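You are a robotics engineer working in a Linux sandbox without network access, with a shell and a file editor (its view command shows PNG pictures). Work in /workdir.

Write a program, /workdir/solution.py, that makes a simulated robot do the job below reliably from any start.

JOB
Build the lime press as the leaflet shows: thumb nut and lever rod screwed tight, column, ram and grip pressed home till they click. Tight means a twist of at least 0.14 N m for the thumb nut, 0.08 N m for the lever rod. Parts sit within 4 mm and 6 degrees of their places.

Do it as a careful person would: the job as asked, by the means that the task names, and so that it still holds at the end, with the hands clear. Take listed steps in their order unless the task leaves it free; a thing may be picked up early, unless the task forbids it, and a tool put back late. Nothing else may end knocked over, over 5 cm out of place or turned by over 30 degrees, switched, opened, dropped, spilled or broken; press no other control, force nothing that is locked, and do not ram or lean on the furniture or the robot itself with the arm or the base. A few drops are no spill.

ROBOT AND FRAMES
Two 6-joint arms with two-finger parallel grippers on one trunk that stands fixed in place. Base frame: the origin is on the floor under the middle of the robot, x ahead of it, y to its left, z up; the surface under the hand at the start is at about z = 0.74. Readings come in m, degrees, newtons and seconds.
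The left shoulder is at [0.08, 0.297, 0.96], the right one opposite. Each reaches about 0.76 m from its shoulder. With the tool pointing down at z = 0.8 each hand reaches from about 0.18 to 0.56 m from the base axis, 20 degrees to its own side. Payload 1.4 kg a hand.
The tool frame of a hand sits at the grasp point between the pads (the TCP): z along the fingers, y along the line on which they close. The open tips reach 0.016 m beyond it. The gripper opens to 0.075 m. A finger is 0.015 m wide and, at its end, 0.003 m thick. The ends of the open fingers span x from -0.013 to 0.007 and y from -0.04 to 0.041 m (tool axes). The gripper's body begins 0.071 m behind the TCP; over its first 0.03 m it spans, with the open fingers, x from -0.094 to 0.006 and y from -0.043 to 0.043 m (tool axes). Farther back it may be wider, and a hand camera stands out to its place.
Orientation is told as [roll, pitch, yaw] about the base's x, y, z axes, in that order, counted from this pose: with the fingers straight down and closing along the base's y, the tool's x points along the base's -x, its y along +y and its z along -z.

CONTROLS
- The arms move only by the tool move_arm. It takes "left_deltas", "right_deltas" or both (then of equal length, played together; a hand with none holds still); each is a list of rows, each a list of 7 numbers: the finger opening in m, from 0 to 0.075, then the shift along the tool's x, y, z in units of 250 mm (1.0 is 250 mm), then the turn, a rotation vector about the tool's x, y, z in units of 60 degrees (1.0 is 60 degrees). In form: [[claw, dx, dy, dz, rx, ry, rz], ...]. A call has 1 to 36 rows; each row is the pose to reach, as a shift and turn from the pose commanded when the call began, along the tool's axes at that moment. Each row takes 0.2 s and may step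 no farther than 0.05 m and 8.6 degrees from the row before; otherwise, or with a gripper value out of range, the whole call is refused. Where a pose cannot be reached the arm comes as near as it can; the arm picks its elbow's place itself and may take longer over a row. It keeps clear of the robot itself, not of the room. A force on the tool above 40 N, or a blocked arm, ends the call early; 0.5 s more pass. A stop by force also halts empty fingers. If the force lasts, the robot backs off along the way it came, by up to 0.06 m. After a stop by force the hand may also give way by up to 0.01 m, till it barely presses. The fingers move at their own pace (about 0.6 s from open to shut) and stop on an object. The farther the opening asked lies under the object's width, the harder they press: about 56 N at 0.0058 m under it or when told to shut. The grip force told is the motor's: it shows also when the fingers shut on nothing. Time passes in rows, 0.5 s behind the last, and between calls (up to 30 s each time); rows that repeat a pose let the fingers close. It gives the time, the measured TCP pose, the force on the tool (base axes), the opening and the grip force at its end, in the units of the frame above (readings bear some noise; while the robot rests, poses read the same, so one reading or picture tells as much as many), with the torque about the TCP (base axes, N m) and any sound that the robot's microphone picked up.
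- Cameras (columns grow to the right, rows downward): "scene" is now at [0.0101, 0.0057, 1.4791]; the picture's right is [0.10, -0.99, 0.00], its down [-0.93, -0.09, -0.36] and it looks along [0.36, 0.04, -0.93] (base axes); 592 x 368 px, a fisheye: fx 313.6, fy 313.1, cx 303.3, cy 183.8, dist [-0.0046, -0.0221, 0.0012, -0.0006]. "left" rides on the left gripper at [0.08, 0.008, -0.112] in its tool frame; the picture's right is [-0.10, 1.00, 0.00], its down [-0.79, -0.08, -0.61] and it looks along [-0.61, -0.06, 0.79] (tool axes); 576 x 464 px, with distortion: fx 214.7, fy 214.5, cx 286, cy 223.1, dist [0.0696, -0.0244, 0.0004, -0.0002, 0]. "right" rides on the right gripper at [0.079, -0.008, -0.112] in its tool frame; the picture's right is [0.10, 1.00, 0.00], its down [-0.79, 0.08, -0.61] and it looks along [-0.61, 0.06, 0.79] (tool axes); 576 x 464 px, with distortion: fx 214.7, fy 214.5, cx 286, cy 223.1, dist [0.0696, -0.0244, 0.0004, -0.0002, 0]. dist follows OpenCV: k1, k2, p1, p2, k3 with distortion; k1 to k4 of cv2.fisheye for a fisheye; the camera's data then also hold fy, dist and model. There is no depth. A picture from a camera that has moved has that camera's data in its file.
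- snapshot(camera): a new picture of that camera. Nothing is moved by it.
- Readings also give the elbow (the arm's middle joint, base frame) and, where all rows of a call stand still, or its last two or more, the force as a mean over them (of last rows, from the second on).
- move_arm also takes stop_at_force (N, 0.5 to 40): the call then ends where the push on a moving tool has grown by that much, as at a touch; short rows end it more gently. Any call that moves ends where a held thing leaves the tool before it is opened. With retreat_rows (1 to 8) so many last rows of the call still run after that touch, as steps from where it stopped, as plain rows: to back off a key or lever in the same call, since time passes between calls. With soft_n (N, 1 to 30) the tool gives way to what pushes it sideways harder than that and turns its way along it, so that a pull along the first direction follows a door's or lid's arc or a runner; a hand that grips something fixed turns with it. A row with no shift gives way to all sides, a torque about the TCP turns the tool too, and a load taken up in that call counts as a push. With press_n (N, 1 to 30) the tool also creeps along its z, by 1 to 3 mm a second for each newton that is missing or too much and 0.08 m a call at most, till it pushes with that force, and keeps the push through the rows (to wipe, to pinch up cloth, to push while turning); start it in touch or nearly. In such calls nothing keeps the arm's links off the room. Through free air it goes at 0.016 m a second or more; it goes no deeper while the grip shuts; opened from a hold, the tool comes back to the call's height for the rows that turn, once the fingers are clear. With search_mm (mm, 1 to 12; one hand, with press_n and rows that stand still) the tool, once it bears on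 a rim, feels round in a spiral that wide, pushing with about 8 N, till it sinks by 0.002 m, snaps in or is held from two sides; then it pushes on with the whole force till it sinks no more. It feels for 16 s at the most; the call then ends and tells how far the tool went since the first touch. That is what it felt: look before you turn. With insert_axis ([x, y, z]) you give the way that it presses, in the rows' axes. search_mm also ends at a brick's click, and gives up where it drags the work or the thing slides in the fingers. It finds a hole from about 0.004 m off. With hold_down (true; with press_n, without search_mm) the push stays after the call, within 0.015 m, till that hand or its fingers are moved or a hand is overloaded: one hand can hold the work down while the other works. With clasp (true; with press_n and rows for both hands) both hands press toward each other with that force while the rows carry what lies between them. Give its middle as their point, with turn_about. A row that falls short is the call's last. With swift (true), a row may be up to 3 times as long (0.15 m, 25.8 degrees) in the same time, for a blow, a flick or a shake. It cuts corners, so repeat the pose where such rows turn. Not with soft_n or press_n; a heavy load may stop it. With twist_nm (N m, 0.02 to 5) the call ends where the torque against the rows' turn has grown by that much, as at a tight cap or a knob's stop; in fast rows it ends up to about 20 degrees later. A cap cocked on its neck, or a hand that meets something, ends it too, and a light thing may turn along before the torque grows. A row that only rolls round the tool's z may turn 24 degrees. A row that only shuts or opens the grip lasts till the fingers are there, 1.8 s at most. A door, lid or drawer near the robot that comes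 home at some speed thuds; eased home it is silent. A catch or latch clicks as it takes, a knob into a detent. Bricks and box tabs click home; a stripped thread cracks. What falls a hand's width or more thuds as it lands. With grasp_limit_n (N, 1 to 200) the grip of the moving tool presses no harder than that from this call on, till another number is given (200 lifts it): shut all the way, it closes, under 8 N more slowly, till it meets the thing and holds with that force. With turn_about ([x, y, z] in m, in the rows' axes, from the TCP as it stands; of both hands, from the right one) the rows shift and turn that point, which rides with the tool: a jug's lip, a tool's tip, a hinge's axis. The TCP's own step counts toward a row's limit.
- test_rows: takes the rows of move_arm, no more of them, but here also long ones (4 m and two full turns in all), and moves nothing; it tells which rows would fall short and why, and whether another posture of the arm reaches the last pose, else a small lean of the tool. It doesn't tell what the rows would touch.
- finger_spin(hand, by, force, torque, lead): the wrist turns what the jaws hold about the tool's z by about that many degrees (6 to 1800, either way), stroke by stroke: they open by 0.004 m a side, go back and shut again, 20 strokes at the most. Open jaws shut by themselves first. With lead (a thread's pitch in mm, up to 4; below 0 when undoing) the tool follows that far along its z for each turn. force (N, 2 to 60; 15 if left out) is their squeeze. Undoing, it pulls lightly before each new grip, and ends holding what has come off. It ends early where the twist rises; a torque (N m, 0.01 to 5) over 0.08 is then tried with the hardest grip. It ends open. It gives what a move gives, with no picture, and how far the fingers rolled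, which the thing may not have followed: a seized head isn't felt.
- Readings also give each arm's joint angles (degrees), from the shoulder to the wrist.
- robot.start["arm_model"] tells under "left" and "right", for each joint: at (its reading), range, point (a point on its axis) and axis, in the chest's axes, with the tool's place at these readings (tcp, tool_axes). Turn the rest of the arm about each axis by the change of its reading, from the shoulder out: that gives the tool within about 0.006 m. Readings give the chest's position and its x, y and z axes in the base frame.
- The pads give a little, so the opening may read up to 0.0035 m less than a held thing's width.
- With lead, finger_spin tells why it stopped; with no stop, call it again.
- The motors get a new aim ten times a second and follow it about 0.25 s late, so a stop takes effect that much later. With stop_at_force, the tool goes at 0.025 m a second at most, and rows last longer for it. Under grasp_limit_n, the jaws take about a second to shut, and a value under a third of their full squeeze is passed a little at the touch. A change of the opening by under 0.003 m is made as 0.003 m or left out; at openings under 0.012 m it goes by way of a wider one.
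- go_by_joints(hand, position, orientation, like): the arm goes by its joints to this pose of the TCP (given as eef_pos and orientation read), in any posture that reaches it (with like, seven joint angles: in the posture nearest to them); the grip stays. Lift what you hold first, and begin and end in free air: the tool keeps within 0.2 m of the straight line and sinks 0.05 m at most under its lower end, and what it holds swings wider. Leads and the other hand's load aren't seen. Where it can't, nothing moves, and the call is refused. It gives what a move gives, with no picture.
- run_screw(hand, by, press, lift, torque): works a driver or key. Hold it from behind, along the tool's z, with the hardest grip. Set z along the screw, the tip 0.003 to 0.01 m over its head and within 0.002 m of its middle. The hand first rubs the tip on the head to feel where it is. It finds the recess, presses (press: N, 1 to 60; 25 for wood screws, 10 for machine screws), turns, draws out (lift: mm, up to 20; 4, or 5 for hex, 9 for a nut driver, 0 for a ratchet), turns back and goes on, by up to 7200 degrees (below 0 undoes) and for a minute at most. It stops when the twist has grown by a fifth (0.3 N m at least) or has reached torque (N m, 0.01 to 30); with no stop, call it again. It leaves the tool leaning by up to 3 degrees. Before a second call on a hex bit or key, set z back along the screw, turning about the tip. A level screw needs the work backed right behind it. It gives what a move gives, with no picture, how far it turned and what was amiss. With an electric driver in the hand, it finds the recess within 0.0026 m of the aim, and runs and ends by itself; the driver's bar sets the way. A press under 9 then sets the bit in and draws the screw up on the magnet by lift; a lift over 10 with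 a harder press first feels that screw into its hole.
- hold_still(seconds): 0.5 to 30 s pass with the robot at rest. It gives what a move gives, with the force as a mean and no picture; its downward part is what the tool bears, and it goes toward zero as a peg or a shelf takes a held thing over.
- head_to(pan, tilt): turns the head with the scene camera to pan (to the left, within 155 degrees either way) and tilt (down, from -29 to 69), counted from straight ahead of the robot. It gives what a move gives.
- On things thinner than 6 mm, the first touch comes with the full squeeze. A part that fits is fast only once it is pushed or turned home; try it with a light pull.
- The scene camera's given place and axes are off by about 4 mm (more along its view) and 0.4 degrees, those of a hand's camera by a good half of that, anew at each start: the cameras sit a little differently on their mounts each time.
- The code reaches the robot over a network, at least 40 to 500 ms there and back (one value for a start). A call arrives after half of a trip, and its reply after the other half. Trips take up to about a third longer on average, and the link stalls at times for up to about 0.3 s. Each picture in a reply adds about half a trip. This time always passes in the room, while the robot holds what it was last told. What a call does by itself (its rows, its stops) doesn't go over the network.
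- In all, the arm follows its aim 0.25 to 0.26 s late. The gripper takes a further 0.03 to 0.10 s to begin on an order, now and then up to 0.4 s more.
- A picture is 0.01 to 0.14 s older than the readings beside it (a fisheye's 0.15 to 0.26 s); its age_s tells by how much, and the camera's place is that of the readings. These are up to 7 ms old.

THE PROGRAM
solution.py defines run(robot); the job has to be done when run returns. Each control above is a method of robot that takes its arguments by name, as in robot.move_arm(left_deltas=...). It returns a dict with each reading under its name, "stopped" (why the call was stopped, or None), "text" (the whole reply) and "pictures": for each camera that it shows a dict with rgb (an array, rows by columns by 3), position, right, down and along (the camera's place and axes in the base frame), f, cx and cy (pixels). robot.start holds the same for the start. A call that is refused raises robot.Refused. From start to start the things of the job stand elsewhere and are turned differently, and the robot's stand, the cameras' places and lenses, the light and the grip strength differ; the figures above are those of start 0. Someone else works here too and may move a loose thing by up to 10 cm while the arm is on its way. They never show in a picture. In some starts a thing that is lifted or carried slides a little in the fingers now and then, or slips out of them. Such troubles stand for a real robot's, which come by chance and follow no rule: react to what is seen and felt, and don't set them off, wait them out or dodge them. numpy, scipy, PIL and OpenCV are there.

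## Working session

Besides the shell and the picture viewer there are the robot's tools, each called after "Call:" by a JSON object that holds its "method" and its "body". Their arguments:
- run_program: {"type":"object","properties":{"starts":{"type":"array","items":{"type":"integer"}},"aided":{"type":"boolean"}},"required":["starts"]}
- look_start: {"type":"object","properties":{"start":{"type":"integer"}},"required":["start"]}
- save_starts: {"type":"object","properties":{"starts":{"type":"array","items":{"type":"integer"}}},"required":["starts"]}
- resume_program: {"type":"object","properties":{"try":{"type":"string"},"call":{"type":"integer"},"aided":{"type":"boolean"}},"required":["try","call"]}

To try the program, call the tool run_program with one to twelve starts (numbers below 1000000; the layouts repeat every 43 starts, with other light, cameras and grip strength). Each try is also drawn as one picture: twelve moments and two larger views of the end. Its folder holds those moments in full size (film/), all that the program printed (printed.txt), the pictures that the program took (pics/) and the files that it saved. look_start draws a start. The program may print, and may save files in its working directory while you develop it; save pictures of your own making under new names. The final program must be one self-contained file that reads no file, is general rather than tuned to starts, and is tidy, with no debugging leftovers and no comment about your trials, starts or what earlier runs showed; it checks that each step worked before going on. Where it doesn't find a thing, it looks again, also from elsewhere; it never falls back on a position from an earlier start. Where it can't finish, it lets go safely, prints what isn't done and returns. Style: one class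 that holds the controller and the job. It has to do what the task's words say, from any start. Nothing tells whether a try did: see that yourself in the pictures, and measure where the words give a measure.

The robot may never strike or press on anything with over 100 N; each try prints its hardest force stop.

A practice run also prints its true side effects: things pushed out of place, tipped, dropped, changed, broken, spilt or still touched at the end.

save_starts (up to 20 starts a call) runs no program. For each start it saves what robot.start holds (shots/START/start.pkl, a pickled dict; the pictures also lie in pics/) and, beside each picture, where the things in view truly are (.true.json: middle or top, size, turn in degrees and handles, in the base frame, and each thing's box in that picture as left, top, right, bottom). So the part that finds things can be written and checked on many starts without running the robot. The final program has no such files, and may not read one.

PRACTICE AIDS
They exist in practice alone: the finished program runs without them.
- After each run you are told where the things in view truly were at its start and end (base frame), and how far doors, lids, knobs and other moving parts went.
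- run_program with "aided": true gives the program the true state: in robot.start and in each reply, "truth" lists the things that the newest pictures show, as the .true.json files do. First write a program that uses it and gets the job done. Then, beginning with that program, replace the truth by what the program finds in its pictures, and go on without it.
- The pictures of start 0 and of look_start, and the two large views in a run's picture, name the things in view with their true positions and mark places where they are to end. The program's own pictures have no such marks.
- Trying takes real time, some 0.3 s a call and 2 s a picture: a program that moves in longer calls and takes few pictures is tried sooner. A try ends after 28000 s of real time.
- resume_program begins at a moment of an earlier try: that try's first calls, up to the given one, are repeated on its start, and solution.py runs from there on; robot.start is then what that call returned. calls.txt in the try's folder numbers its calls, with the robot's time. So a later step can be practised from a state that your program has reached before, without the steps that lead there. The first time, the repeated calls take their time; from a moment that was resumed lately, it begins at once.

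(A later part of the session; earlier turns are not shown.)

```bash
cd /workdir && cat src/a_geo.py src/b_shapes.py
```

```text
"""Builds the lime press with two soft arms, guided by the head and hand cameras.

Poses are 4 x 4 matrices in metres; shapes are written in millimetres. A part's
origin is the middle of its underside, and its x points from the cup to the column.
"""
import contextlib
import functools
import itertools
import re
from types import SimpleNamespace as Record

import cv2
import numpy as np
from scipy.linalg import block_diag
from scipy.ndimage import binary_fill_holes, gaussian_filter1d, maximum_filter1d, uniform_filter1d
from scipy.spatial import ConvexHull, cKDTree
from scipy.spatial.transform import Rotation

MM = 0.001
DEG = np.pi / 180
TABLE = 0.74
UP = np.array([0.0, 0.0, 1.0])
HANDS = ("left", "right")


# ------------------------------------------------------------------ poses

def rotation(v):
    """Matrix of a rotation vector."""
    return cv2.Rodrigues(np.array(v, float))[0]


def pose(xyz=(0, 0, 0), rot=None):
    T = np.eye(4)
    T[:3, 3] = xyz
    if rot is not None:
        T[:3, :3] = rot
    return T


def upright(x, y, z, yaw=0.0):
    return pose((x, y, z), rotation((0, 0, yaw)))


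def twist(v):
    return pose(v[:3], rotation(v[3:]))


def untwist(T):
    return np.r_[T[:3, 3], Rotation.from_matrix(T[:3, :3]).as_rotvec()]


def inv(T):
    return pose(-T[:3, :3].T @ T[:3, 3], T[:3, :3].T)


def apply(T, points):
    return np.asarray(points) @ T[:3, :3].T + T[:3, 3]


def shifted(T, step):
    return pose(T[:3, 3] + step, T[:3, :3])


def adjoint(T):
    """Carries a twist from the frame of T into the frame that T is given in."""
    R = T[:3, :3]
    return np.block([[R, np.cross(T[:3, 3], R.T).T], [np.zeros((3, 3)), R]])


def yaw_of(T):
    return np.arctan2(T[1, 0] - T[0, 1], T[0, 0] + T[1, 1])


def tilt_of(T):
    return np.arccos(np.clip(T[2, 2], -1, 1))


def level(T):
    return upright(*T[:3, 3], yaw_of(T))


def wrap(angle, period=2 * np.pi):
    return (angle + period / 2) % period - period / 2


def norm(v):
    return np.linalg.norm(v, axis=-1)


def spread(mm, deg):
    """Covariance of a twist from its standard deviations."""
    return np.diag(np.r_[np.ones(3) * mm * MM, np.ones(3) * deg * DEG] ** 2)


def carried(cov, T):
    """A covariance of twists of the frame T, in the frame that T is given in."""
    return adjoint(T) @ cov @ adjoint(T).T


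def nudged(T, frame, step):
    """A pose moved along with a twist of another frame."""
    return twist(untwist(frame @ twist(step) @ inv(frame) @ T))


def tool_pose(point, azimuth, pitch):
    """The tool at a point, leaning by pitch from straight down toward azimuth."""
    return pose(point, rotation((0, 0, azimuth)) @ rotation((0, np.pi - pitch, 0)))


# ------------------------------------------------------------------ the arm

AXES = (2, 1, 1, 1, 0, 2)
LINKS = np.array([(20, 0, 0), (0, 0, 264), (-60, 0, 245), (0, 0, 74), (0, 0, 0), (44, 0, 166.3)]) * MM
LOW = np.array([-145, -88, 2, -88, -88, -118]) * DEG
HIGH = np.array([145, 118, 175, 88, 88, 118]) * DEG
STIFFNESS = np.array([80.0, 80, 80, 10, 10, 10])
MASSES = np.array([0.0, 1.2, 1.0, 0.5, 0.4, 0.6])


def chain(q):
    """Frames of the six joints and of the tool, seen from the shoulder; q may hold many postures."""
    q = np.asarray(q)
    frames = np.zeros(q.shape[:-1] + (7, 4, 4))
    T = np.eye(4)
    for j, axis in enumerate(AXES):
        a, b = (axis + 1) % 3, (axis + 2) % 3
        turn = np.zeros(q.shape[:-1] + (4, 4)) + np.eye(4)
        turn[..., a, a] = turn[..., b, b] = np.cos(q[..., j])
        turn[..., b, a] = np.sin(q[..., j])
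        turn[..., a, b] = -turn[..., b, a]
        frames[..., j, :, :] = T = T @ turn
        T = T @ pose(LINKS[j])
    frames[..., 6, :, :] = T
    return frames


def joint_axes(frames):
    return np.stack([frames[..., j, :3, axis] for j, axis in enumerate(AXES)], -2)


def jacobian(q):
    frames = chain(q)
    axes = joint_axes(frames)
    return np.vstack([np.cross(axes, frames[6, :3, 3] - frames[:6, :3, 3]).T, axes.T])


def weight_torque(q):
    """What the arm's own weight does to each joint."""
    frames = chain(q)
    points = frames[..., :3, 3]
    middles = (points[..., :6, :] + points[..., 1:, :]) / 2
    beyond = np.triu(np.ones((6, 6))) * MASSES
    lever = beyond @ middles - beyond.sum(1)[:, None] * points[..., :6, :]
    return (np.cross(lever, -9.81 * UP) * joint_axes(frames)).sum(-1)


def posture(T):
    """Joint angles (elbow up) for tool poses seen from the shoulder; NaN where out of reach."""
    R = T[..., :3, :3]
    wrist = T[..., :3, 3] - R @ LINKS[5]
    swing = np.arctan2(wrist[..., 1], wrist[..., 0])
    c, s = np.cos(swing)[..., None], np.sin(swing)[..., None]
    out, across = c * R[..., 0, :] + s * R[..., 1, :], c * R[..., 1, :] - s * R[..., 0, :]
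    lean = np.pi + np.arctan2(-out[..., 2], -R[..., 2, 2])
    x = norm(wrist[..., :2]) - LINKS[0, 0] - LINKS[3, 2] * np.sin(lean)
    z = wrist[..., 2] - LINKS[3, 2] * np.cos(lean)
    upper, fore = norm(LINKS[1]), norm(LINKS[2])
    cosine = (x * x + z * z - upper ** 2 - fore ** 2) / (2 * upper * fore)
    bend = np.arccos(np.where(np.abs(cosine) <= 1, cosine, np.nan))
    shoulder = np.arctan2(x, z) - np.arctan2(fore * np.sin(bend), upper + fore * np.cos(bend))
    elbow = bend - np.arctan2(LINKS[2, 0], LINKS[2, 2])
    return np.stack([swing, shoulder, elbow, lean - shoulder - elbow,
                     -np.arcsin(np.clip(across[..., 2], -1, 1)), np.arctan2(across[..., 0], across[..., 1])], -1)


def leeway(q):
    """Angle left to the nearest joint end, a stretched elbow or a wrist over the shoulder."""
    room = np.minimum(q - LOW, HIGH - q).min(-1)
    wrist = norm(chain(np.nan_to_num(q))[..., 5, :2, 3])
    return np.nan_to_num(np.minimum(np.minimum(room, q[..., 2] - 24 * DEG), (wrist - 0.07) * 5), nan=-1)


# ------------------------------------------------------------------ shapes
# An edge is sampled as rows of point and direction. A solid is a box or a cone:
# (is round, x, y, half length, half width, bottom, top, narrowing per height).

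def line(a, b):
    a, b = np.array(a, float), np.array(b, float)
    count = max(2, int(norm(b - a) / 2) - 1)
    steps = np.arange(1, count + 1)[:, None] / (count + 1)
    return np.hstack([a + steps * (b - a), np.tile((b - a) / norm(b - a), (count, 1))])


def circle(r, z, x=0, y=0, first=0, last=360):
    count = max(4, int((last - first) * DEG * r / 2))
    a = (first + (last - first) * (np.arange(count) + 0.5) / count) * DEG
    return np.stack([x + r * np.cos(a), y + r * np.sin(a), z + 0 * a, -np.sin(a), np.cos(a), 0 * a], 1)


def rectangle(hx, hy, z, x=0, y=0, r=0):
    edges = [line((x + s * (hx - r), y + s * hy, z), (x - s * (hx - r), y + s * hy, z)) for s in (1, -1)]
    edges += [line((x + s * hx, y - s * (hy - r), z), (x + s * hx, y + s * (hy - r), z)) for s in (1, -1)]
    if r:
        edges += [circle(r, z, x + a * (hx - r), y + b * (hy - r), 90 * k, 90 * k + 90)
                  for k, (a, b) in enumerate(((1, 1), (-1, 1), (-1, -1), (1, -1)))]
    return np.vstack(edges)


def square(half, z, x=0, y=0):
    return rectangle(half, half, z, x, y)


def corners(half, z0, z1, x=0, top=None):
    top = top or half
    return np.vstack([line((x + a * half, b * half, z0), (x + a * top, b * top, z1))
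                      for a in (-1, 1) for b in (-1, 1)])


def box(hx, hy, z0, z1, x=0, y=0, taper=0):
    return (0, x, y, hx, hy, z0, z1, taper / (z1 - z0))


def cone(r0, r1, z0, z1, x=0, y=0):
    return (1, x, y, r0, r0, z0, z1, (r0 - r1) / (z1 - z0))


def turned(*profile):
    """Cones along a profile of (radius, height)."""
    return [cone(r0, r1, z0, z1) for (r0, z0), (r1, z1) in zip(profile, profile[1:]) if z1 > z0]


def shape(solids, edges=(), fillet=None):
    """A fillet is (centre line, radius) of a rounded upper edge, which shows only as an outline."""
    solids = np.array(solids, float) * [1, MM, MM, MM, MM, MM, MM, 1]
    low = np.c_[solids[:, 1:3] - solids[:, 3:5], solids[:, 5]].min(0)
    high = np.c_[solids[:, 1:3] + solids[:, 3:5], solids[:, 6]].max(0)
    return Record(solids=solids, edges=np.vstack([np.zeros((0, 6)), *edges]) * [MM, MM, MM, 1, 1, 1], fillet=fillet,
                  middle=(low + high) / 2, size=high - low, skin=skin(solids), hulls=[skin([s]) for s in solids])


def skin(solids):
    """Points on the surface of solids."""
    points = []
    for is_round, x, y, hx, hy, z0, z1, taper in solids:
        for z in np.linspace(z0, z1, 2 + int((z1 - z0) / 0.02)):
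            less = taper * (z - z0)
            count = 8 + 8 * int(max(hx, hy) / 0.016)
            a = np.arange(count) * 2 * np.pi / count
            ring = np.c_[np.cos(a), np.sin(a)]
            ring = ring if is_round else ring / np.abs(ring).max(1)[:, None]
            points.append(np.c_[ring * (hx - less, hy - less) + (x, y), np.full(count, z)])
    return np.vstack(points)


def distance(solids, points):
    """Distance of points from the nearest solid, negative inside."""
    is_round, x, y, hx, hy, z0, z1, taper = solids.T
    dx, dy, z = np.abs(points[..., :1] - x), np.abs(points[..., 1:2] - y), points[..., 2:]
    less = taper * (np.clip(z, z0, z1) - z0)
    a = np.where(is_round, np.hypot(dx, dy), dx) - hx + less
    b = np.where(is_round, -1, dy - hy + less)
    c = np.maximum(z0 - z, z - z1)
    outside = np.sqrt(np.maximum(a, 0) ** 2 + np.maximum(b, 0) ** 2 + np.maximum(c, 0) ** 2)
    return (outside + np.minimum(np.maximum(np.maximum(a, b), c), 0)).min(-1)


def hidden(solids, points, eye, grow=-0.25 * MM):
    """Which points have a solid between them and the eye."""
    ray = eye - points + 1e-12
    result = np.zeros(len(points), bool)
    for is_round, x, y, hx, hy, z0, z1, taper in solids:
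        a, b = (z0 - grow - points[:, 2]) / ray[:, 2], (z1 + grow - points[:, 2]) / ray[:, 2]
        enter, leave = np.maximum(np.minimum(a, b), 0), np.minimum(np.maximum(a, b), 1)
        px, py = points[:, 0] - x, points[:, 1] - y
        less, rate = taper * (points[:, 2] - z0) - grow, taper * ray[:, 2]
        if is_round:
            r = hx - less
            A = ray[:, 0] ** 2 + ray[:, 1] ** 2 - rate ** 2 + 1e-15
            B = px * ray[:, 0] + py * ray[:, 1] + r * rate
            t = np.array([enter, leave, np.clip(-B / A, enter, np.maximum(enter, leave))])
            result |= (enter < leave) & (((A * t + 2 * B) * t + px ** 2 + py ** 2 - r ** 2).min(0) < 0)
            continue
        for p, d, half in ((px, ray[:, 0], hx), (-px, -ray[:, 0], hx), (py, ray[:, 1], hy), (-py, -ray[:, 1], hy)):
            t = (half - less - p) / (d + rate)
            leave = np.where(d + rate > 0, np.minimum(leave, t), leave)
            enter = np.where(d + rate < 0, np.maximum(enter, t), enter)
        result |= enter < leave
    return result


def contours(form, eye):
    """The edges of a shape and its outlines from this eye, without those that it hides itself."""
    edges = [form.edges]
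    for is_round, x, y, r, _, z0, z1, taper in form.solids:
        cosine = (r - taper * (eye[2] - z0)) / (np.hypot(eye[0] - x, eye[1] - y) + 1e-9)
        if is_round and abs(cosine) < 1 and z1 - z0 > 2.5 * MM:
            for a in np.arctan2(eye[1] - y, eye[0] - x) + np.array([-1, 1]) * np.arccos(cosine):
                ends = [((x + radius * np.cos(a)) / MM, (y + radius * np.sin(a)) / MM, z / MM)
                        for radius, z in ((r, z0), (r - taper * (z1 - z0), z1))]
                edges.append(line(*ends) * [MM, MM, MM, 1, 1, 1])
    if form.fillet:
        middle, along = form.fillet[0][:, :3] * MM, form.fillet[0][:, 3:]
        normal = np.cross(along, eye - middle)
        normal *= np.sign(normal[:, 2:]) / norm(normal)[:, None]
        outward = (normal * np.cross(along, UP)).sum(1) > 0
        edges.append(np.hstack([middle + form.fillet[1] * MM * normal, along])[outward])
    edges = np.vstack(edges)
    return edges[~hidden(form.solids, edges[:, :3], eye)]


def resting_poses(form, symmetry):
    """The ways in which a shape can lie on the table over the origin, upright first."""
    centre = form.skin.mean(0)
    faces = ConvexHull(form.skin - centre).equations
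    stable = faces[(-faces[:, 3:] * faces[:, :3] @ faces[:, :3].T + faces[:, 3]).max(1) < 0.3 * MM]
    downs = [-UP]
    for down in stable[np.argsort(-stable[:, 3]), :3]:
        down = down if symmetry else np.array([norm(down[:2]), 0, down[2]])
        if all(norm(down - other if symmetry == 1 else down[2:] - other[2:]) > 0.35 for other in downs):
            downs.append(down)
    poses = []
    for down in downs:
        T = pose(rot=Rotation.align_vectors([-UP], [down])[0].as_matrix())
        poses.append(shifted(T, [*-apply(T, form.middle)[:2], TABLE - apply(T, form.skin)[:, 2].min()]))
    return poses


SHAPES = {
    "base": shape(
        [box(59, 63, 0, 19), box(83, 39, 0, 19), box(77, 57, 0, 19), box(18.5, 18.5, 20, 47.2, 50, taper=2.7),
         cone(28.4, 28.4, 20, 26.2, -25)],
        [square(18.5, 20, 50), square(15.8, 47.6, 50), square(9.6, 47.3, 50), corners(18.5, 20, 47.6, 50, 15.8),
         circle(28.4, 26.2, -25), circle(25, 26.2, -25), circle(28.4, 20, -25)],
        fillet=(rectangle(80.9, 60.9, 16.5, r=22.5), 3.5)),
    "holder": shape(
        [box(105, 34, 0, 14), box(14.8, 14.8, 14, 54, -72), cone(22, 22, 14, 36, -6),
         cone(9.7, 9.7, 14, 40, 48), cone(9.7, 9.7, 14, 36, 88)],
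        [rectangle(108, 36, 14, r=8), rectangle(108, 36, 0, r=8), square(14.8, 54, -72), square(14.8, 14, -72),
         corners(14.8, 14, 54, -72), circle(22, 14, -6), circle(9.7, 40, 48), circle(9.7, 14, 48),
         circle(9.7, 36, 88), circle(9.7, 14, 88)]),
    "leaflet": shape([box(1, 212, 0, 302), box(30, 212, 30, 302, 30)]),
    "column": shape(
        [box(9, 9, 0, 184), box(13, 13, 72, 80), cone(4, 4, 184, 198)],
        [corners(9, 2, 72), corners(9, 80, 182), square(9, 1), square(13, 72), square(13, 80), corners(13, 72, 80),
         square(9, 183), circle(3.3, 198)]),
    "cup": shape(
        turned((24, 0), (25.7, 54)),
        [circle(25.7, 53.9), circle(24, 0.1)]),
    "ring arm": shape(
        [box(16, 16, 0, 34), box(15, 11, 0, 9, -30), cone(33, 33, 0, 9, -75)],
        [square(16, 34), square(16, 0), square(9.5, 34), corners(16, 0, 34), circle(26.6, 9, -75)]
        + [circle(33, z, -75, 0, 20, 340) for z in (0, 9)]
        + [line((-44, y, z), (-16, y, z)) for y in (-11, 11) for z in (0, 9)]),
    "funnel": shape(
        turned((4.8, 0), (4.8, 7.2), (25, 17.1), (25, 28), (28.1, 28), (28.1, 40)),
        [circle(27.5, 40), circle(28.1, 28), circle(25, 17.1), circle(4.8, 0)]),
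    "strainer": shape(
        turned((25, 0), (25, 5.5), (28.4, 5.5), (28.4, 17), (11.5, 17), (3, 25)),
        [circle(28, 17), circle(28.4, 5.5), circle(25, 0)]),
    "dome": shape(
        turned((22.8, 0), (23.2, 10), (22.4, 18), (18.6, 24), (13.5, 28.5), (9.4, 28.5), (9.4, 40)),
        [circle(22.8, 0), circle(9.3, 40), circle(6.4, 40), circle(9.4, 28.6)]),
    "sleeve": shape(
        [box(13, 13, 0, 38)],
        [square(13, 38), square(13, 0), square(10, 38), corners(13, 0, 38)]),
    "gear head": shape(
        [box(15.7, 15.7, 0, 32), box(30, 12.7, 2.3, 31, -45), cone(14, 14, 0, 32, -75),
         box(12, 12, 2.7, 10.2, -40, -26), cone(11, 11, 10.2, 30, -40, -26)],
        [square(15.7, 32), square(15.7, 0), square(9.3, 32), corners(15.7, 0, 32), circle(5, 31, -75),
         circle(11, 30, -40, -26), circle(4.5, 29, -40, -26), square(12, 2.7, -40, -26), square(12, 10.2, -40, -26)]
        + [circle(14, z, -75, 0, 65, 295) for z in (0, 32)]
        + [line((-69, y, z), (-16, y, z)) for y in (-12.7, 12.7) for z in (2.3, 31)]),
    "nut": shape(
        turned((9.1, 0), (9.1, 3.6), (13.5, 3.6), (13.5, 14.8), (11.1, 17.4)),
        [circle(9.1, 0), circle(13.5, 3.6), circle(13.5, 14.8), circle(11.1, 17.4)]),
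    "ram": shape(
        turned((4.9, 0), (4.9, 72.2), (8.9, 72.2), (8.9, 83.8), (6.9, 86)),
        [circle(8.9, 72.2), circle(8.9, 83.8), circle(6.9, 86), circle(3.6, 0)]),
    "rod": shape(
        turned((4, 0), (4, 26), (8, 26), (8, 56), (4.8, 56), (4.8, 96), (3.2, 98)),
        [circle(8, 26), circle(8, 56), circle(3.2, 98), circle(3.2, 0)]),
    "grip": shape(
        turned((10.7, 0), (12.3, 49.2), (6.9, 53.9)),
        [circle(10.3, 0), circle(6.9, 53.9)]),
}

# A finger in slices across the tool's z: (z, least x, thickness); its flat side lies at x = 6.
FINGER = np.array([(16, -5, 3.5), (8, -10, 5.2), (0, -17, 6.5), (-10, -26.4, 8.5), (-20, -36, 12.8),
                   (-30, -49, 16.9), (-38, -62, 21), (-45, -110, 25), (-58, -110, 25)]) * MM
# The arm as balls: (joint, place in its frame, radius).
LINK_BALLS = np.array([(1, 0, 0, 200, 45), (2, 0, 0, 0, 52), (2, -45, 0, 50, 48), (2, -55, 0, 100, 45),
                       (2, -60, 0, 150, 45), (2, -60, 0, 200, 45), (3, 0, 0, 0, 52), (3, 0, 0, 37, 52),
                       (4, 0, 0, 0, 48)])
HAND_BOXES = np.array([[(-96, -44, -100), (6, 44, -64)], [(-75, -31, -195), (-13, 31, -100)]]) * MM


def finger_outline(opening):
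    """The fingertips as the hand's own camera sees them, in the tool frame."""
    edges = []
    for side in (-1, 1):
        y = side * opening / 2 / MM
        outer = [(6, y + side * thick, z) for z, _, thick in FINGER[:6] / MM]
        inner = [(least, y + side * max(0, -z) * 0.075, z) for z, least, _ in FINGER[:5] / MM]
        edges += [line(a, b) for path in (outer, inner) for a, b in zip(path, path[1:])]
        edges.append(line((6, y, 17.9), (6, y + 3 * side, 17.9)))
    return shape([box(31, 31, -195, -100, -44)], edges)


def finger_slices(opening):
    """Corner points of both fingers, by finger and slice."""
    return np.array([[[(x, side * (opening / 2 + t), z) for x in (least, 6 * MM) for t in (0, thick)]
                      for z, least, thick in FINGER] for side in (-1, 1)])


@functools.lru_cache(None)
def hand_balls(opening):
    """The hand as balls (x, y, z, radius) in the tool frame."""
    balls = []
    for side, z in itertools.product((-1, 1), np.r_[15, 10, 5, 0, -6, -12, -19, -26, -33, -40, -51] * MM):
        least, thick = (np.interp(-z, -FINGER[:, 0], FINGER[:, k]) for k in (1, 2))
        r = min(thick / 2, 7 * MM)
        for x in np.linspace(least + r, 6 * MM - r, 2 + int(-least / (r + 8 * MM))):
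            balls += [(x, side * (opening / 2 + y), z, r) for y in {r, thick - r}]
    for x, y in itertools.product(np.linspace(-79, -9, 5), np.linspace(-27, 27, 4)):
        balls.append((x * MM, y * MM, -0.081, 0.019))
    balls += [(-0.044, 0, z, 0.034) for z in (-0.11, -0.14, -0.17)]
    balls += [(x, 0, -0.12, 0.008) for x in np.arange(0, 0.07, 0.012)] + [(0.088, 0, -0.12, 0.022)]
    return np.array(balls)


def is_pinched(form, T, opening):
    """Whether a shape at this pose in the tool frame still lies against the pads."""
    pad = [(x, opening / 2, z) for z in np.arange(-20, 19, 2) * MM
           for x in np.arange(np.interp(-z, -FINGER[:, 0], FINGER[:, 1]), 6.1 * MM, 2 * MM)]
    return distance(form.solids, apply(inv(T), pad)).min() < 2.5 * MM
```

```bash
cd /workdir && cat src/d_job.py
```

```text
# ------------------------------------------------------------------ the job

MATERIAL = {"base": "green", "holder": "brown", "ring arm": "green", "gear head": "green", "sleeve": "black",
            "grip": "black"}
RECOGNISED = {"steel": 0.27, "brown": 0.33, "green": 0.38, "black": 0.48}
LOOSE = ("holder", "ring arm", "gear head", "sleeve", "grip", "cup", "strainer", "dome", "nut")


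def part(mate, seat, clear, entry, symmetry, grasps, squeeze=40, weight=0.9, catch=0, thread=0, tight=0):
    """mate: what it goes into or onto. seat: its place on the base. clear, entry: how far above that place it is
    free, and meets its mate. symmetry: the ways in which it fits (0: round). grasps: (x, y, z, least z of
    the fingers, width, depth on the pads). All in mm; squeeze and weight in N."""
    return Record(mate=mate, seat=pose(np.array(seat) * MM), clear=clear * MM, entry=entry * MM, symmetry=symmetry,
                  grasps=np.array(grasps) * MM, squeeze=squeeze, weight=weight, catch=catch * MM,
                  thread=thread * MM, tight=tight)


PARTS = {
    "column": part("base", (50, 0, 20), 28, 28, 4, [(0, 0, z, 0, 18, 2) for z in (150, 135, 120)], 40, 1.8, catch=5),
    "cup": part("base", (-25, 0, 20), 6.2, 6.2, 0, [(0, 0, 40, 0, 51, 4)], 25),
    "ring arm": part("column", (50, 0, 100), 118, 104, 1, [(0, 0, 23, 0, 32, 13), (-32, 0, 5, 2.5, 22, 12)]),
    "funnel": part("ring arm", (-25, 0, 81), 28, 11, 0, [(0, 0, 34, 31.5, 57, 9)], 25),
    "strainer": part("funnel", (-25, 0, 115.3), 5.7, 5.7, 0, [(0, 0, 11, 8, 57, 9)], 25),
    "dome": part("strainer", (-25, 0, 118.8), 22, 7, 0, [(0, 0, 34, 29.5, 19, 9)]),
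    "sleeve": part("column", (50, 0, 134), 84, 70, 4, [(0, 0, 25, 0, 26, 7)]),
    "gear head": part("column", (50, 0, 172), 46, 32, 1, [(0, 0, 20, 0, 31.4, 6), (-40, -12.2, 21, 12, 49.7, 7)]),
    "nut": part("column", (50, 0, 204.3), 14, 14, 0, [(0, 0, 8, 4, 26.5, 8)], thread=7.5, tight=0.14),
    "ram": part("gear head", (-25, 0, 146), 58, 58, 0, [(0, 0, 78, 70, 18, 7)], catch=5),
    "rod": part("gear head", (10, -26, 184.3), 18, 18, 0, [(0, 0, 46, 0, 16, 5)], thread=2.5, tight=0.08),
    "grip": part("rod", (10, -26, 240.3), 42, 42, 0, [(0, 0, 30, 0, 23.3, depth) for depth in (9, 12.5)], catch=8),
}
LIFT = 0.055
LEAD = 1.25 * MM / (2 * np.pi)
PITCHES = (-30, -15, 0, 15, 25, 35, 45, 55, 65, 78, 90, 105, 120)
SOCKETS = {"column": 0.04, "funnel": 0.012, "ram": 0.026, "rod": 0.022}
IN_HOLDER = {"column": pose((-0.072, 0, 0.014)), "funnel": pose((-0.006, 0, 0.024)), "ram": pose((0.048, 0, 0.014)),
             "rod": pose((0.088, 0, 0.014))}
TRUNK = shape([box(120, 88, 760, 900, 40, y) for y in range(-352, 353, 176)] + [cone(60, 60, 890, 1560, -30)]
              + [cone(55, 55, 890, 990, 80, y) for y in (-297, 297)])
OPEN = 0.075
FRICTION = np.array([0.3, 0.85, 0.85, 0.6, 0.45, 0.45]) * DEG
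PLAY = np.array([0.14, 0, 0, 0, 0.05, 0.03]) * DEG
GIVE = np.array([0.15, 0.1, 0.1, 0.8, 0.6, 0.3]) * DEG
# An arm's calibration: twist of the shoulder, joint offsets, flex per torque of three joints, twist of the tool.
USUAL = np.r_[np.zeros(4), -0.8 * DEG, np.zeros(7), np.array([0.05, 0.04, 0.15]) * DEG, np.zeros(6)]
DOUBT = np.r_[np.array([11, 7, 5]) * MM, np.array([0.3, 0.5, 0.6, 0.6, 0.6, 0.9, 2.8, 2.5, 2.5]) * DEG,
              np.array([0.015, 0.02, 0.12]) * DEG, np.full(3, 1.2 * MM), np.full(3, 0.3 * DEG)]
JITTER = spread(0.5, 0.13)
IDLE_TWIST = 0.055
TOUCH = 4.0
NEIGHBOURS = shape([box(300, 200, 0, 90, 50, 680), box(150, 200, 0, 300, 300, 750)])
SLID = spread(np.array([3.5, 0.6, 3.5]), np.array([1, 6, 1]))
IN_HAND = spread(np.array([1.2, 0.6, 1.2]), np.array([0.5, 1.2, 0.5]))


class Trouble(Exception):
    """A step did not work out."""


class PressBuilder:
    def __init__(self, robot):
        self.robot = robot
        self.reply = robot.start
        self.random = np.random.default_rng(0)
        self.arms = {side: self.make_arm(side) for side in HANDS}
        self.things = {}
        self.lost = set()
        self.bench = None
        self.clutter = []
        self.racked = dict(IN_HOLDER)
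        self.built = {}
        self.mishaps = []
        self.unscrewed = {name: spec.thread for name, spec in PARTS.items()}
        self.snapped = False

    # -------------------------------------------------------------- knowing where the arms are

    def make_arm(self, side):
        start = self.robot.start
        joints = np.array(start["arm_model"][side]["point"]) + start["chest position"]
        arm = Record(side=side, shoulder=pose((*joints[0, :2], joints[1, 2])), calibration=USUAL.copy(),
                     cov=np.diag(DOUBT ** 2), sightings=[], friction=FRICTION.copy(), bias=np.zeros(6),
                     heading=np.zeros(6), opening=OPEN, held=None, fingers=np.eye(4), trim=np.eye(4),
                     watching=False)
        arm.q = arm.aim = self.read_joints(arm)
        arm.mount = inv(self.read_tool(side)) @ make_view(start["pictures"][side]).pose
        return arm

    def read_tool(self, side):
        turn = Rotation.from_euler("xyz", self.reply[side + "_orientation"], degrees=True)
        return pose(self.reply[side + "_eef_pos"], turn.as_matrix() @ np.diag([-1.0, 1.0, -1.0]))

    def read_joints(self, arm):
        return posture(inv(arm.shoulder) @ self.read_tool(arm.side))

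    def width(self, arm):
        return self.reply[arm.side + "_gripper_width"]

    def links(self, arm, q, calibration):
        bent = q + calibration[6:12] + weight_torque(q) * np.r_[0, calibration[12:15], 0, 0]
        return arm.shoulder @ twist(calibration[:6]) @ chain(bent)

    def tool(self, arm, q=None, calibration=None):
        """Where the tool truly is at these joint angles."""
        c = arm.calibration if calibration is None else calibration
        return self.links(arm, arm.q if q is None else q, c)[..., 6, :, :] @ twist(c[15:]) @ arm.trim

    def solve(self, arm, tools):
        """The joint angles at which the tool truly has these poses."""
        c = arm.calibration
        q = posture(inv(arm.shoulder @ twist(c[:6])) @ tools @ inv(twist(c[15:]) @ arm.trim)) - c[6:12]
        return q - weight_torque(q) * np.r_[0, c[12:15], 0, 0]

    def camera(self, arm):
        """The hand camera's true pose in the tool frame."""
        return inv(arm.fingers) @ arm.mount

    def sensitivity(self, arm, q, frame):
        """Twists of the tool, in frame, for each number of the calibration."""
        back = np.linalg.inv(self.tool(arm, q)) @ frame
        change = np.array([inv(frame) @ self.tool(arm, q, arm.calibration + 1e-6 * unit) @ back
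                           for unit in np.eye(len(USUAL))])
        return np.moveaxis(change[..., [0, 1, 2, 2, 0, 1], [3, 3, 3, 1, 2, 0]], 0, -1) / 1e-6

    def doubt(self, arm, frame, touching=False):
        """Covariance of the tool's pose as a twist of frame; a touch bends the arm unseen by the motors."""
        slope = self.sensitivity(arm, arm.q, frame)
        cov = slope @ arm.cov @ slope.T + carried(JITTER, inv(frame) @ self.tool(arm))
        if touching:
            give = adjoint(inv(frame) @ pose(self.tool(arm)[:3, 3])) @ jacobian(arm.q) * GIVE
            cov = cov + give @ give.T
        return cov

    def recalibrate(self, arm):
        """Fits the arm's calibration to all the tool poses that its camera has measured."""
        for _ in range(4):
            info, pull = np.diag(DOUBT ** -2), (USUAL - arm.calibration) / DOUBT ** 2
            for q, tool, weight in arm.sightings:
                error = -untwist(inv(tool) @ self.tool(arm, q))
                slope = self.sensitivity(arm, q, tool)
                weight = weight / (1 + error @ weight @ error / 30) if len(arm.sightings) > 4 else weight
                info, pull = info + slope.T @ weight @ slope, pull + slope.T @ weight @ error
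            arm.cov = np.linalg.inv(info)
            arm.calibration = arm.calibration + arm.cov @ pull

    # -------------------------------------------------------------- moving

    def other(self, arm):
        return self.arms["right" if arm.side == "left" else "left"]

    def take_reply(self, reply):
        self.reply = reply
        self.snapped |= "snap" in reply["text"]
        for arm in self.arms.values():
            read = self.read_joints(arm)
            arm.q = np.clip(arm.q, read - PLAY, read + PLAY)

    def anchor(self, arm):
        """Commands the pose that the arm has, so that the rows start from a known one."""
        side, arm.aim, arm.heading = arm.side, self.read_joints(arm), np.zeros(6)
        self.take_reply(self.robot.go_by_joints(hand=side, position=self.reply[side + "_eef_pos"],
                                                orientation=self.reply[side + "_orientation"],
                                                like=self.reply[side + "_joint angles"]))

    def send(self, arm, aims, **options):
        """Commands these joint angles in turn."""
        steps, last = [], arm.aim
        for aim in aims:
            change = untwist(inv(chain(last)[6]) @ chain(aim)[6])
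            count = 1 + int(max(norm(change[:3]) / 0.04, norm(change[3:]) / (7 * DEG)))
            steps += list(np.linspace(last, aim, count + 1)[1:])
            last = aim
        for first in range(0, len(steps), 36):
            batch = np.array(steps[first:first + 36])
            rows = [[float(arm.opening), *(untwist(T) / np.repeat([0.25, 60 * DEG], 3)).tolist()]
                    for T in inv(chain(arm.aim)[6]) @ chain(batch)[:, 6]]
            self.take_reply(self.robot.move_arm(**{arm.side + "_deltas": rows}, **options))
            arm.aim = batch[-1]
            text = self.reply["text"]
            why = self.reply["stopped"] or "leant" in text and "it touched something"
            if why or "out of reach" in text:
                self.anchor(arm)
                if why or any(float(short) > 0.003 for short in re.findall(r"short by ([\d.]+) m", text)):
                    raise Trouble(f"the {arm.side} arm fell short: {why or 'a pose was out of reach'}")

    def push(self, arm, force, q):
        """What to add to the joints' aims for a downward force through the held part's middle."""
        lever = chain(q)[6, :3, :3] @ apply(arm.held.pose, SHAPES[arm.held.name].middle)
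        return jacobian(q).T @ np.r_[-force * UP, np.cross(lever, -force * UP)] / STIFFNESS

    def holding(self, arm, q):
        """The aim that would keep the arm and its load in this posture if the joints had no friction."""
        laden = arm.held and not arm.opening
        return q + arm.bias - (self.push(arm, PARTS[arm.held.name].weight, q) if laden else 0)

    def strain(self, arm):
        """The force with which the tool bears on something, from how far the joints trail their aims."""
        lag, slack, root = arm.aim - self.holding(arm, arm.q), arm.friction + PLAY, np.sqrt(STIFFNESS)
        return norm(np.linalg.pinv((jacobian(arm.q)[:3] / root).T) @ ((lag - np.clip(lag, -slack, slack)) * root))

    def drive(self, arm, path, push=0, learn=False, **options):
        """Follows a path of joint angles, leading each joint by its friction; push is added to the aims."""
        aims, last = [], arm.q
        for q in path:
            moving = np.abs(q - last) > 0.04 * DEG
            arm.heading = np.where(moving, np.sign(q - last), arm.heading)
            last = np.where(moving, q, last)
            aims.append(self.holding(arm, q) + arm.heading * (arm.friction + PLAY))
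        aims, before = list(np.array(aims) + push), arm.q
        if len(path) > 3:
            arm.q = path[-1] - 3 * PLAY * arm.heading
        self.send(arm, aims + aims[-1:], **options)
        if learn and self.strain(arm) < TOUCH:
            moved = np.abs(arm.q - (path[-4] if len(path) > 3 else before)) > 0.3 * DEG
            short = np.clip(path[-1] - arm.q, -DEG, DEG) * moved
            arm.bias += 0.4 * short
            arm.friction = np.clip(arm.friction + 0.15 * short * arm.heading, 0.3 * FRICTION, 2.5 * FRICTION)

    def straight(self, arm, start, goal, step=0.01):
        """Joint angles along a straight move of the tool."""
        shift, turn = goal[:3, 3] - start[:3, 3], untwist(inv(start) @ goal)[3:]
        count = 1 + int(max(norm(shift) / step, norm(turn) / (step * 5)))
        path = self.solve(arm, np.array([shifted(start, shift * k) @ twist(np.r_[0, 0, 0, turn * k])
                                         for k in np.arange(1, count + 1) / count]))
        if leeway(path).min() < -1 * DEG:
            raise Trouble(f"the {arm.side} arm cannot reach that far")
        return path

    def slide(self, arm, goal, step=0.01, **options):
        self.drive(arm, self.straight(arm, self.tool(arm), goal, step), **options)

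    def settle(self, arm, goal, point=None, within=0.5 * MM):
        """Trims the tool's pose till a point that rides with it is on the arc that the shoulder dips along."""
        point = goal[:3, 3] if point is None else point
        rider = inv(goal) @ pose(point)
        for _ in range(9):
            if self.strain(arm) > TOUCH:
                return
            error = -untwist(pose(-point) @ self.tool(arm) @ rider)
            slope = adjoint(pose(self.tool(arm)[:3, 3] - point)) @ jacobian(arm.q)
            weights = np.diag(1 / np.array([within, within, 1.6 * MM, 0.7 * DEG, 0.7 * DEG, 0.8 * DEG]))
            weights[:2, 2] = -slope[:2, 1] / slope[2, 1] / within
            error, slope = weights @ error, weights @ slope
            if max(norm(error[:2]), np.abs(error[2:]).max()) < 1:
                break
            reluctance = np.diag([12.0, 6, 12, 1, 1, 2]) / DEG ** 2
            change = np.linalg.solve(slope.T @ slope + reluctance, slope.T @ error)
            wanted = np.abs(change) > np.array([0.12, 0.12, 0.12, 0.03, 0.03, 0.15]) * DEG
            change[wanted] = np.linalg.solve((slope.T @ slope + reluctance)[np.ix_(wanted, wanted)],
                                             (slope.T @ error)[wanted])
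            heading = np.where(wanted, np.sign(change), arm.heading)
            aim = arm.aim + wanted * change + (heading - arm.heading) * (0.7 * arm.friction + PLAY)
            arm.heading = heading
            self.send(arm, [aim])
        extra = arm.aim - self.holding(arm, arm.q) - arm.heading * (arm.friction + PLAY)
        arm.bias += np.clip(0.5 * extra, -DEG / 3, DEG / 3)

    def dipped(self, q, depth):
        """The posture in which the shoulder alone has lowered the tool by depth."""
        return q - np.eye(6)[1] * depth / jacobian(q)[2, 1]

    def set_fingers(self, arm, opening, **options):
        """Opens the fingers, or shuts them till they press."""
        arm.opening = opening
        for _ in range(3):
            self.send(arm, [arm.aim] * 2, **options)
            if abs(self.width(arm) - opening) < 3 * MM or not opening and self.reply[arm.side + "_gripper_force"] > 15:
                break

    # -------------------------------------------------------------- keeping clear

    def bodies(self, names=None):
        return [(SHAPES[name], T) for name, T in self.things.items() if names is None or name in names]

    def balls(self, arm, q, opening, load=None):
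        """Centres (by posture) and radii of balls that cover the arm, its hand and a (shape, pose) load."""
        hand = hand_balls(round(opening, 3))
        if load:
            hand = np.vstack([hand, np.c_[apply(load[1], load[0].skin), np.zeros(len(load[0].skin))]])
        tools = self.tool(arm, q)
        links = np.einsum("nkij,kj->nki", self.links(arm, q, arm.calibration)[:, LINK_BALLS[:, 0].astype(int), :3],
                          np.c_[LINK_BALLS[:, 1:4] * MM, np.ones(len(LINK_BALLS))])
        centres = hand[:, :3] @ tools[:, :3, :3].transpose(0, 2, 1) + tools[:, None, :3, 3]
        return np.concatenate([centres, links], 1), np.r_[hand[:, 3], LINK_BALLS[:, 4] * MM]

    def load(self, arm):
        return arm.held and (SHAPES[arm.held.name], arm.held.pose)

    def clearance(self, arm, q, opening=None, load=None, without=(), table=True, alone=False):
        """Least distance, up to 5 cm, from everything else in each of these postures."""
        centres, radii = self.balls(arm, q, self.width(arm) if opening is None else opening, load)
        gaps = np.full(centres.shape[:2], 0.05)
        if table:
            gaps = np.minimum(gaps, centres[..., 2] - TABLE - radii)
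        radii = np.broadcast_to(radii, gaps.shape)
        for form, T in [*self.bodies(set(self.things) - set(without)), *self.clutter, (TRUNK, np.eye(4))]:
            local = apply(inv(T), centres)
            near = norm(np.maximum(np.abs(local - form.middle) - form.size / 2, 0)) - radii < 0.05
            if near.any():
                gaps[near] = np.minimum(gaps[near], distance(form.solids, local[near]) - radii[near])
        if not alone:
            partner = self.other(arm)
            others, sizes = self.balls(partner, partner.q[None], self.width(partner), self.load(partner))
            for big in (sizes > 0.03, sizes <= 0.03):
                apart = cKDTree(others[0][big]).query(centres, distance_upper_bound=0.16)[0]
                gaps = np.minimum(gaps, apart - sizes[big].max() - radii - 0.01)
        return gaps.min(1)

    def joint_line(self, start, goal):
        """Postures from start to goal, close enough for one row each."""
        tools = chain(np.linspace(start, goal, 9))[:, 6]
        length = max(norm(np.diff(tools[:, :3, 3], axis=0)).sum() / 0.028, np.abs(goal - start).max() / (5 * DEG))
        return np.linspace(start, goal, 2 + int(length))[1:]

    def route(self, arm, goal):
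        """A clear path of joint angles to the goal: the direct one, or the shortest detour found."""
        start, load = arm.q, self.load(arm)
        ends = np.array([start, goal])
        tight, tips = 0.8 * self.clearance(arm, ends, load=load) - 2 * MM, chain(ends)[:, 6, :3, 3]

        def slack(postures, margin):
            """Clearance beyond the margin, which is less near a tight start or goal."""
            away = norm(chain(postures)[:, 6, None, :3, 3] - tips)
            return self.clearance(arm, postures, load=load) - np.minimum(margin, (tight + 0.2 * away).min(1))

        def through(stops, margin):
            path = np.vstack([self.joint_line(a, b) for a, b in zip((start, *stops), (*stops, goal))])
            clear = leeway(path).min() > min(0, leeway(start)) - DEG and all(
                slack(path[k::4], margin).min() > 0 for k in range(min(4, len(path))))
            return path if clear else None

        path = through((), 0.032)
        for margin, scatter in itertools.product((0.032, 0.018), (0.03, 0.05, 0.08, 0.12, 0.16, 0.22)):
            if path is not None:
                break
            share = np.tile([[0.0], [1.0]], (100, 1)) + self.random.normal(0, 0.3, (200, 1))
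            tools = self.tool(arm, start + np.clip(share, 0, 1) * (goal - start))
            tools[:, :3, 3] += scatter * (self.random.normal(0, 0.7, (200, 3)) + (-0.2, 0, 0.7))
            tools = np.array([T @ twist(np.r_[0, 0, 0, self.random.normal(0, 2 * scatter, 3)]) for T in tools])
            stops = self.solve(arm, tools)
            good = leeway(stops) > 0
            good[good] = slack(stops[good], margin) > 0.004
            detours = [(stop,) for stop in stops[good]]
            detours += list(zip(stops[0::2][good[0::2]], stops[1::2][good[1::2]]))
            detours.sort(key=lambda way: norm(np.diff([start, *way, goal], axis=0) * [2, 2, 2, 1, 1, 0.5]).sum())
            path = next((found for way in detours[:60] if (found := through(way, margin)) is not None), None)
        if path is None:
            raise Trouble(f"no clear way for the {arm.side} arm")
        gaps = self.clearance(arm, np.vstack([start, path]), load=load)
        rows = np.ceil(0.044 / np.maximum(np.minimum(gaps[1:], gaps[:-1]), 0.015)).astype(int)
        return np.vstack([np.linspace(a, b, count + 1)[1:] for a, b, count in zip([start, *path], path, rows)])

    def travel(self, arm, goal):
        """Goes round all obstacles to a tool pose."""
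        arm.trim, arm.watching = np.eye(4), False
        q = self.solve(arm, goal)
        if leeway(q) < -DEG:
            raise Trouble(f"the {arm.side} arm cannot reach that far")
        path = self.route(arm, q)
        last = path[-2] if len(path) > 1 else arm.q
        self.drive(arm, np.vstack([path[:-1], last + (q - last) * np.array([[0.55], [0.85], [1]])]), learn=True)

    def park(self, arm):
        """Draws the arm back to its own side, out of the way and of the head camera's view."""
        side = 1 if arm.side == "left" else -1
        goal = tool_pose((0.2, side * 0.56, 1.04), side * 55 * DEG, 35 * DEG)
        if norm(self.tool(arm)[:3, 3] - goal[:3, 3]) > 0.03:
            self.travel(arm, goal)

    # -------------------------------------------------------------- looking

    def look(self, arm):
        """A picture from a hand's camera, with the camera's true pose and the hands blocked out."""
        view = make_view(self.robot.snapshot(camera=arm.side)["pictures"][arm.side])
        read = posture(inv(arm.shoulder) @ view.pose @ inv(arm.mount))
        arm.q = np.clip(arm.q, read - PLAY, read + PLAY)
        view.arm, view.pose = arm, self.tool(arm) @ self.camera(arm)
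        for each in self.arms.values():
            block_out_hand(view, self.tool(each), self.width(each))
        return view

    def find_fingers(self, arm, picture):
        """Measures how the fingers sit before the hand's camera."""
        view = make_view(picture)
        view.pose = arm.mount
        seen = fit(view, [(finger_outline(self.width(arm)), np.eye(4))], np.eye(4),
                   spread(np.array([2, 2, 3.2]), 0.2))
        if seen.share > 0.5:
            arm.fingers = twist(seen.step)
        return seen.share > 0.5

    def places(self):
        """Where everything is, held things too."""
        return {**self.things, **{arm.held.name: self.tool(arm) @ arm.held.pose
                                  for arm in self.arms.values() if arm.held}}

    def fit_things(self, view, names, frame, cov, places=None):
        places = places or self.places()
        return fit(view, [(SHAPES[name], places[name]) for name in names], frame, cov,
                   [(SHAPES[name], T) for name, T in places.items() if name not in names and name in SHAPES])

    def measure(self, views, frame, doubts, touching=None):
        """Corrects the poses of parts, and of the hands that look, against the rest of the press.

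        doubts holds a covariance for each part, as a twist of frame. The result holds the corrected places,
        the doubts that are left, the fits of each part in all views, and which parts were recognised.
        """
        cameras = [view.arm for view in views]
        keys = [arm.side for arm in cameras] + list(doubts)
        riders = {**dict.fromkeys(self.racked, "holder"), **{arm.held.name: arm.side for arm in cameras if arm.held}}
        moves = {key: np.kron([other in (key, riders.get(key)) for other in keys], np.eye(6)) for key in keys}
        cov = block_diag(*(self.doubt(arm, frame, arm is touching) for arm in cameras), *doubts.values())
        places = {**self.places(), **{arm.side: self.tool(arm) for arm in cameras}}
        fits, found = {name: [] for name in ("base", *doubts)}, set()
        for view, name in itertools.product(views, fits):
            mix = moves.get(name, 0) - moves[view.arm.side]
            view.pose = places[view.arm.side] @ self.camera(view.arm)
            prior = mix @ cov @ mix.T + range_doubt(view, SHAPES[name], places[name], frame)
            names = [each for each in self.group(name) if each == name or each not in doubts]
            seen = self.fit_things(view, names, frame, prior, places)
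            fits[name].append(seen)
            if seen.share > 0.27 and seen.count >= 25:
                found.add(name)
                gain = cov @ mix.T @ np.linalg.inv(prior)
                cov = cov - gain @ (prior - np.linalg.inv(seen.info + np.linalg.inv(prior))) @ gain.T
                places.update({key: nudged(places[key], frame, moves[key] @ gain @ seen.step) for key in keys})
        left = {key: cov[6 * k:6 * k + 6, 6 * k:6 * k + 6] for k, key in enumerate(keys)}
        return Record(places={key: places[key] for key in keys}, doubts=left, fits=fits, found=found)

    def believe(self, places):
        """Takes over the measured poses of hands and parts."""
        for side, arm in self.arms.items():
            if side in places:
                arm.trim = twist(untwist(arm.trim @ inv(self.tool(arm)) @ places[side]))
            if arm.held and arm.held.name in places:
                arm.held.pose = inv(self.tool(arm)) @ places[arm.held.name]
        for name, T in places.items():
            if name in self.things:
                self.note(name, T)

    def viewpoints(self, arm, point, distances, pitches, rolls=(0,)):
        """Reachable postures in which the hand's camera has a free view of a point."""
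        tools = []
        for azimuth, pitch, roll, far in itertools.product(range(-120, 121, 15), pitches, rolls, distances):
            turn = tool_pose((0, 0, 0), azimuth * DEG, pitch * DEG) @ upright(0, 0, 0, roll * DEG)
            tools.append(shifted(turn, point - apply(turn, arm.mount[:3, 3] + far * np.array([-0.26, 0, 0.966]))))
        q = self.solve(arm, np.array(tools))
        q = q[leeway(q) > 6 * DEG]
        return q[self.clearance(arm, q, OPEN) > 0.035] if len(q) else q

    def calibrate(self, arm):
        """Looks at the base from where the arm's errors are least known; gives the pictures."""
        base, taken = self.things["base"], []
        choices = self.viewpoints(arm, apply(base, (0, 0, 0.02)), (0.24, 0.33), (0, 15, 30, 45), (-60, 0, 60))
        while len(arm.sightings) < 7:
            if not len(choices) or len(taken) > 14:
                raise Trouble(f"the {arm.side} hand's camera does not find the base")
            slopes = self.sensitivity(arm, choices, base) / np.sqrt(np.diag(JITTER))[:, None]
            unknown = np.einsum("nij,jk,nik->n", slopes, arm.cov, slopes)
            best = np.argmax(unknown) if arm.sightings else np.argmin(norm(choices - choices.mean(0)))
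            q, choices = choices[best], np.delete(choices, best, 0)
            try:
                self.travel(arm, self.tool(arm, q))
            except Trouble:
                continue
            view, cov = self.look(arm), self.doubt(arm, base)
            taken.append((view, arm.q))
            seen = self.fit_things(view, ["base"], base, cov)
            if seen.share > 0.35 and seen.count > 150:
                held_back = np.linalg.solve(seen.info + 0.02 * np.linalg.inv(cov), np.linalg.solve(cov, seen.step))
                tool = base @ inv(twist(seen.step + held_back)) @ inv(base) @ self.tool(arm)
                noise = carried(np.linalg.inv(seen.info), inv(tool) @ base) + JITTER
                arm.sightings.append((arm.q, tool, np.linalg.inv(noise)))
                self.recalibrate(arm)
        for view, q in taken:
            view.pose = self.tool(arm, q) @ self.camera(arm)
        return [view for view, _ in taken]
```

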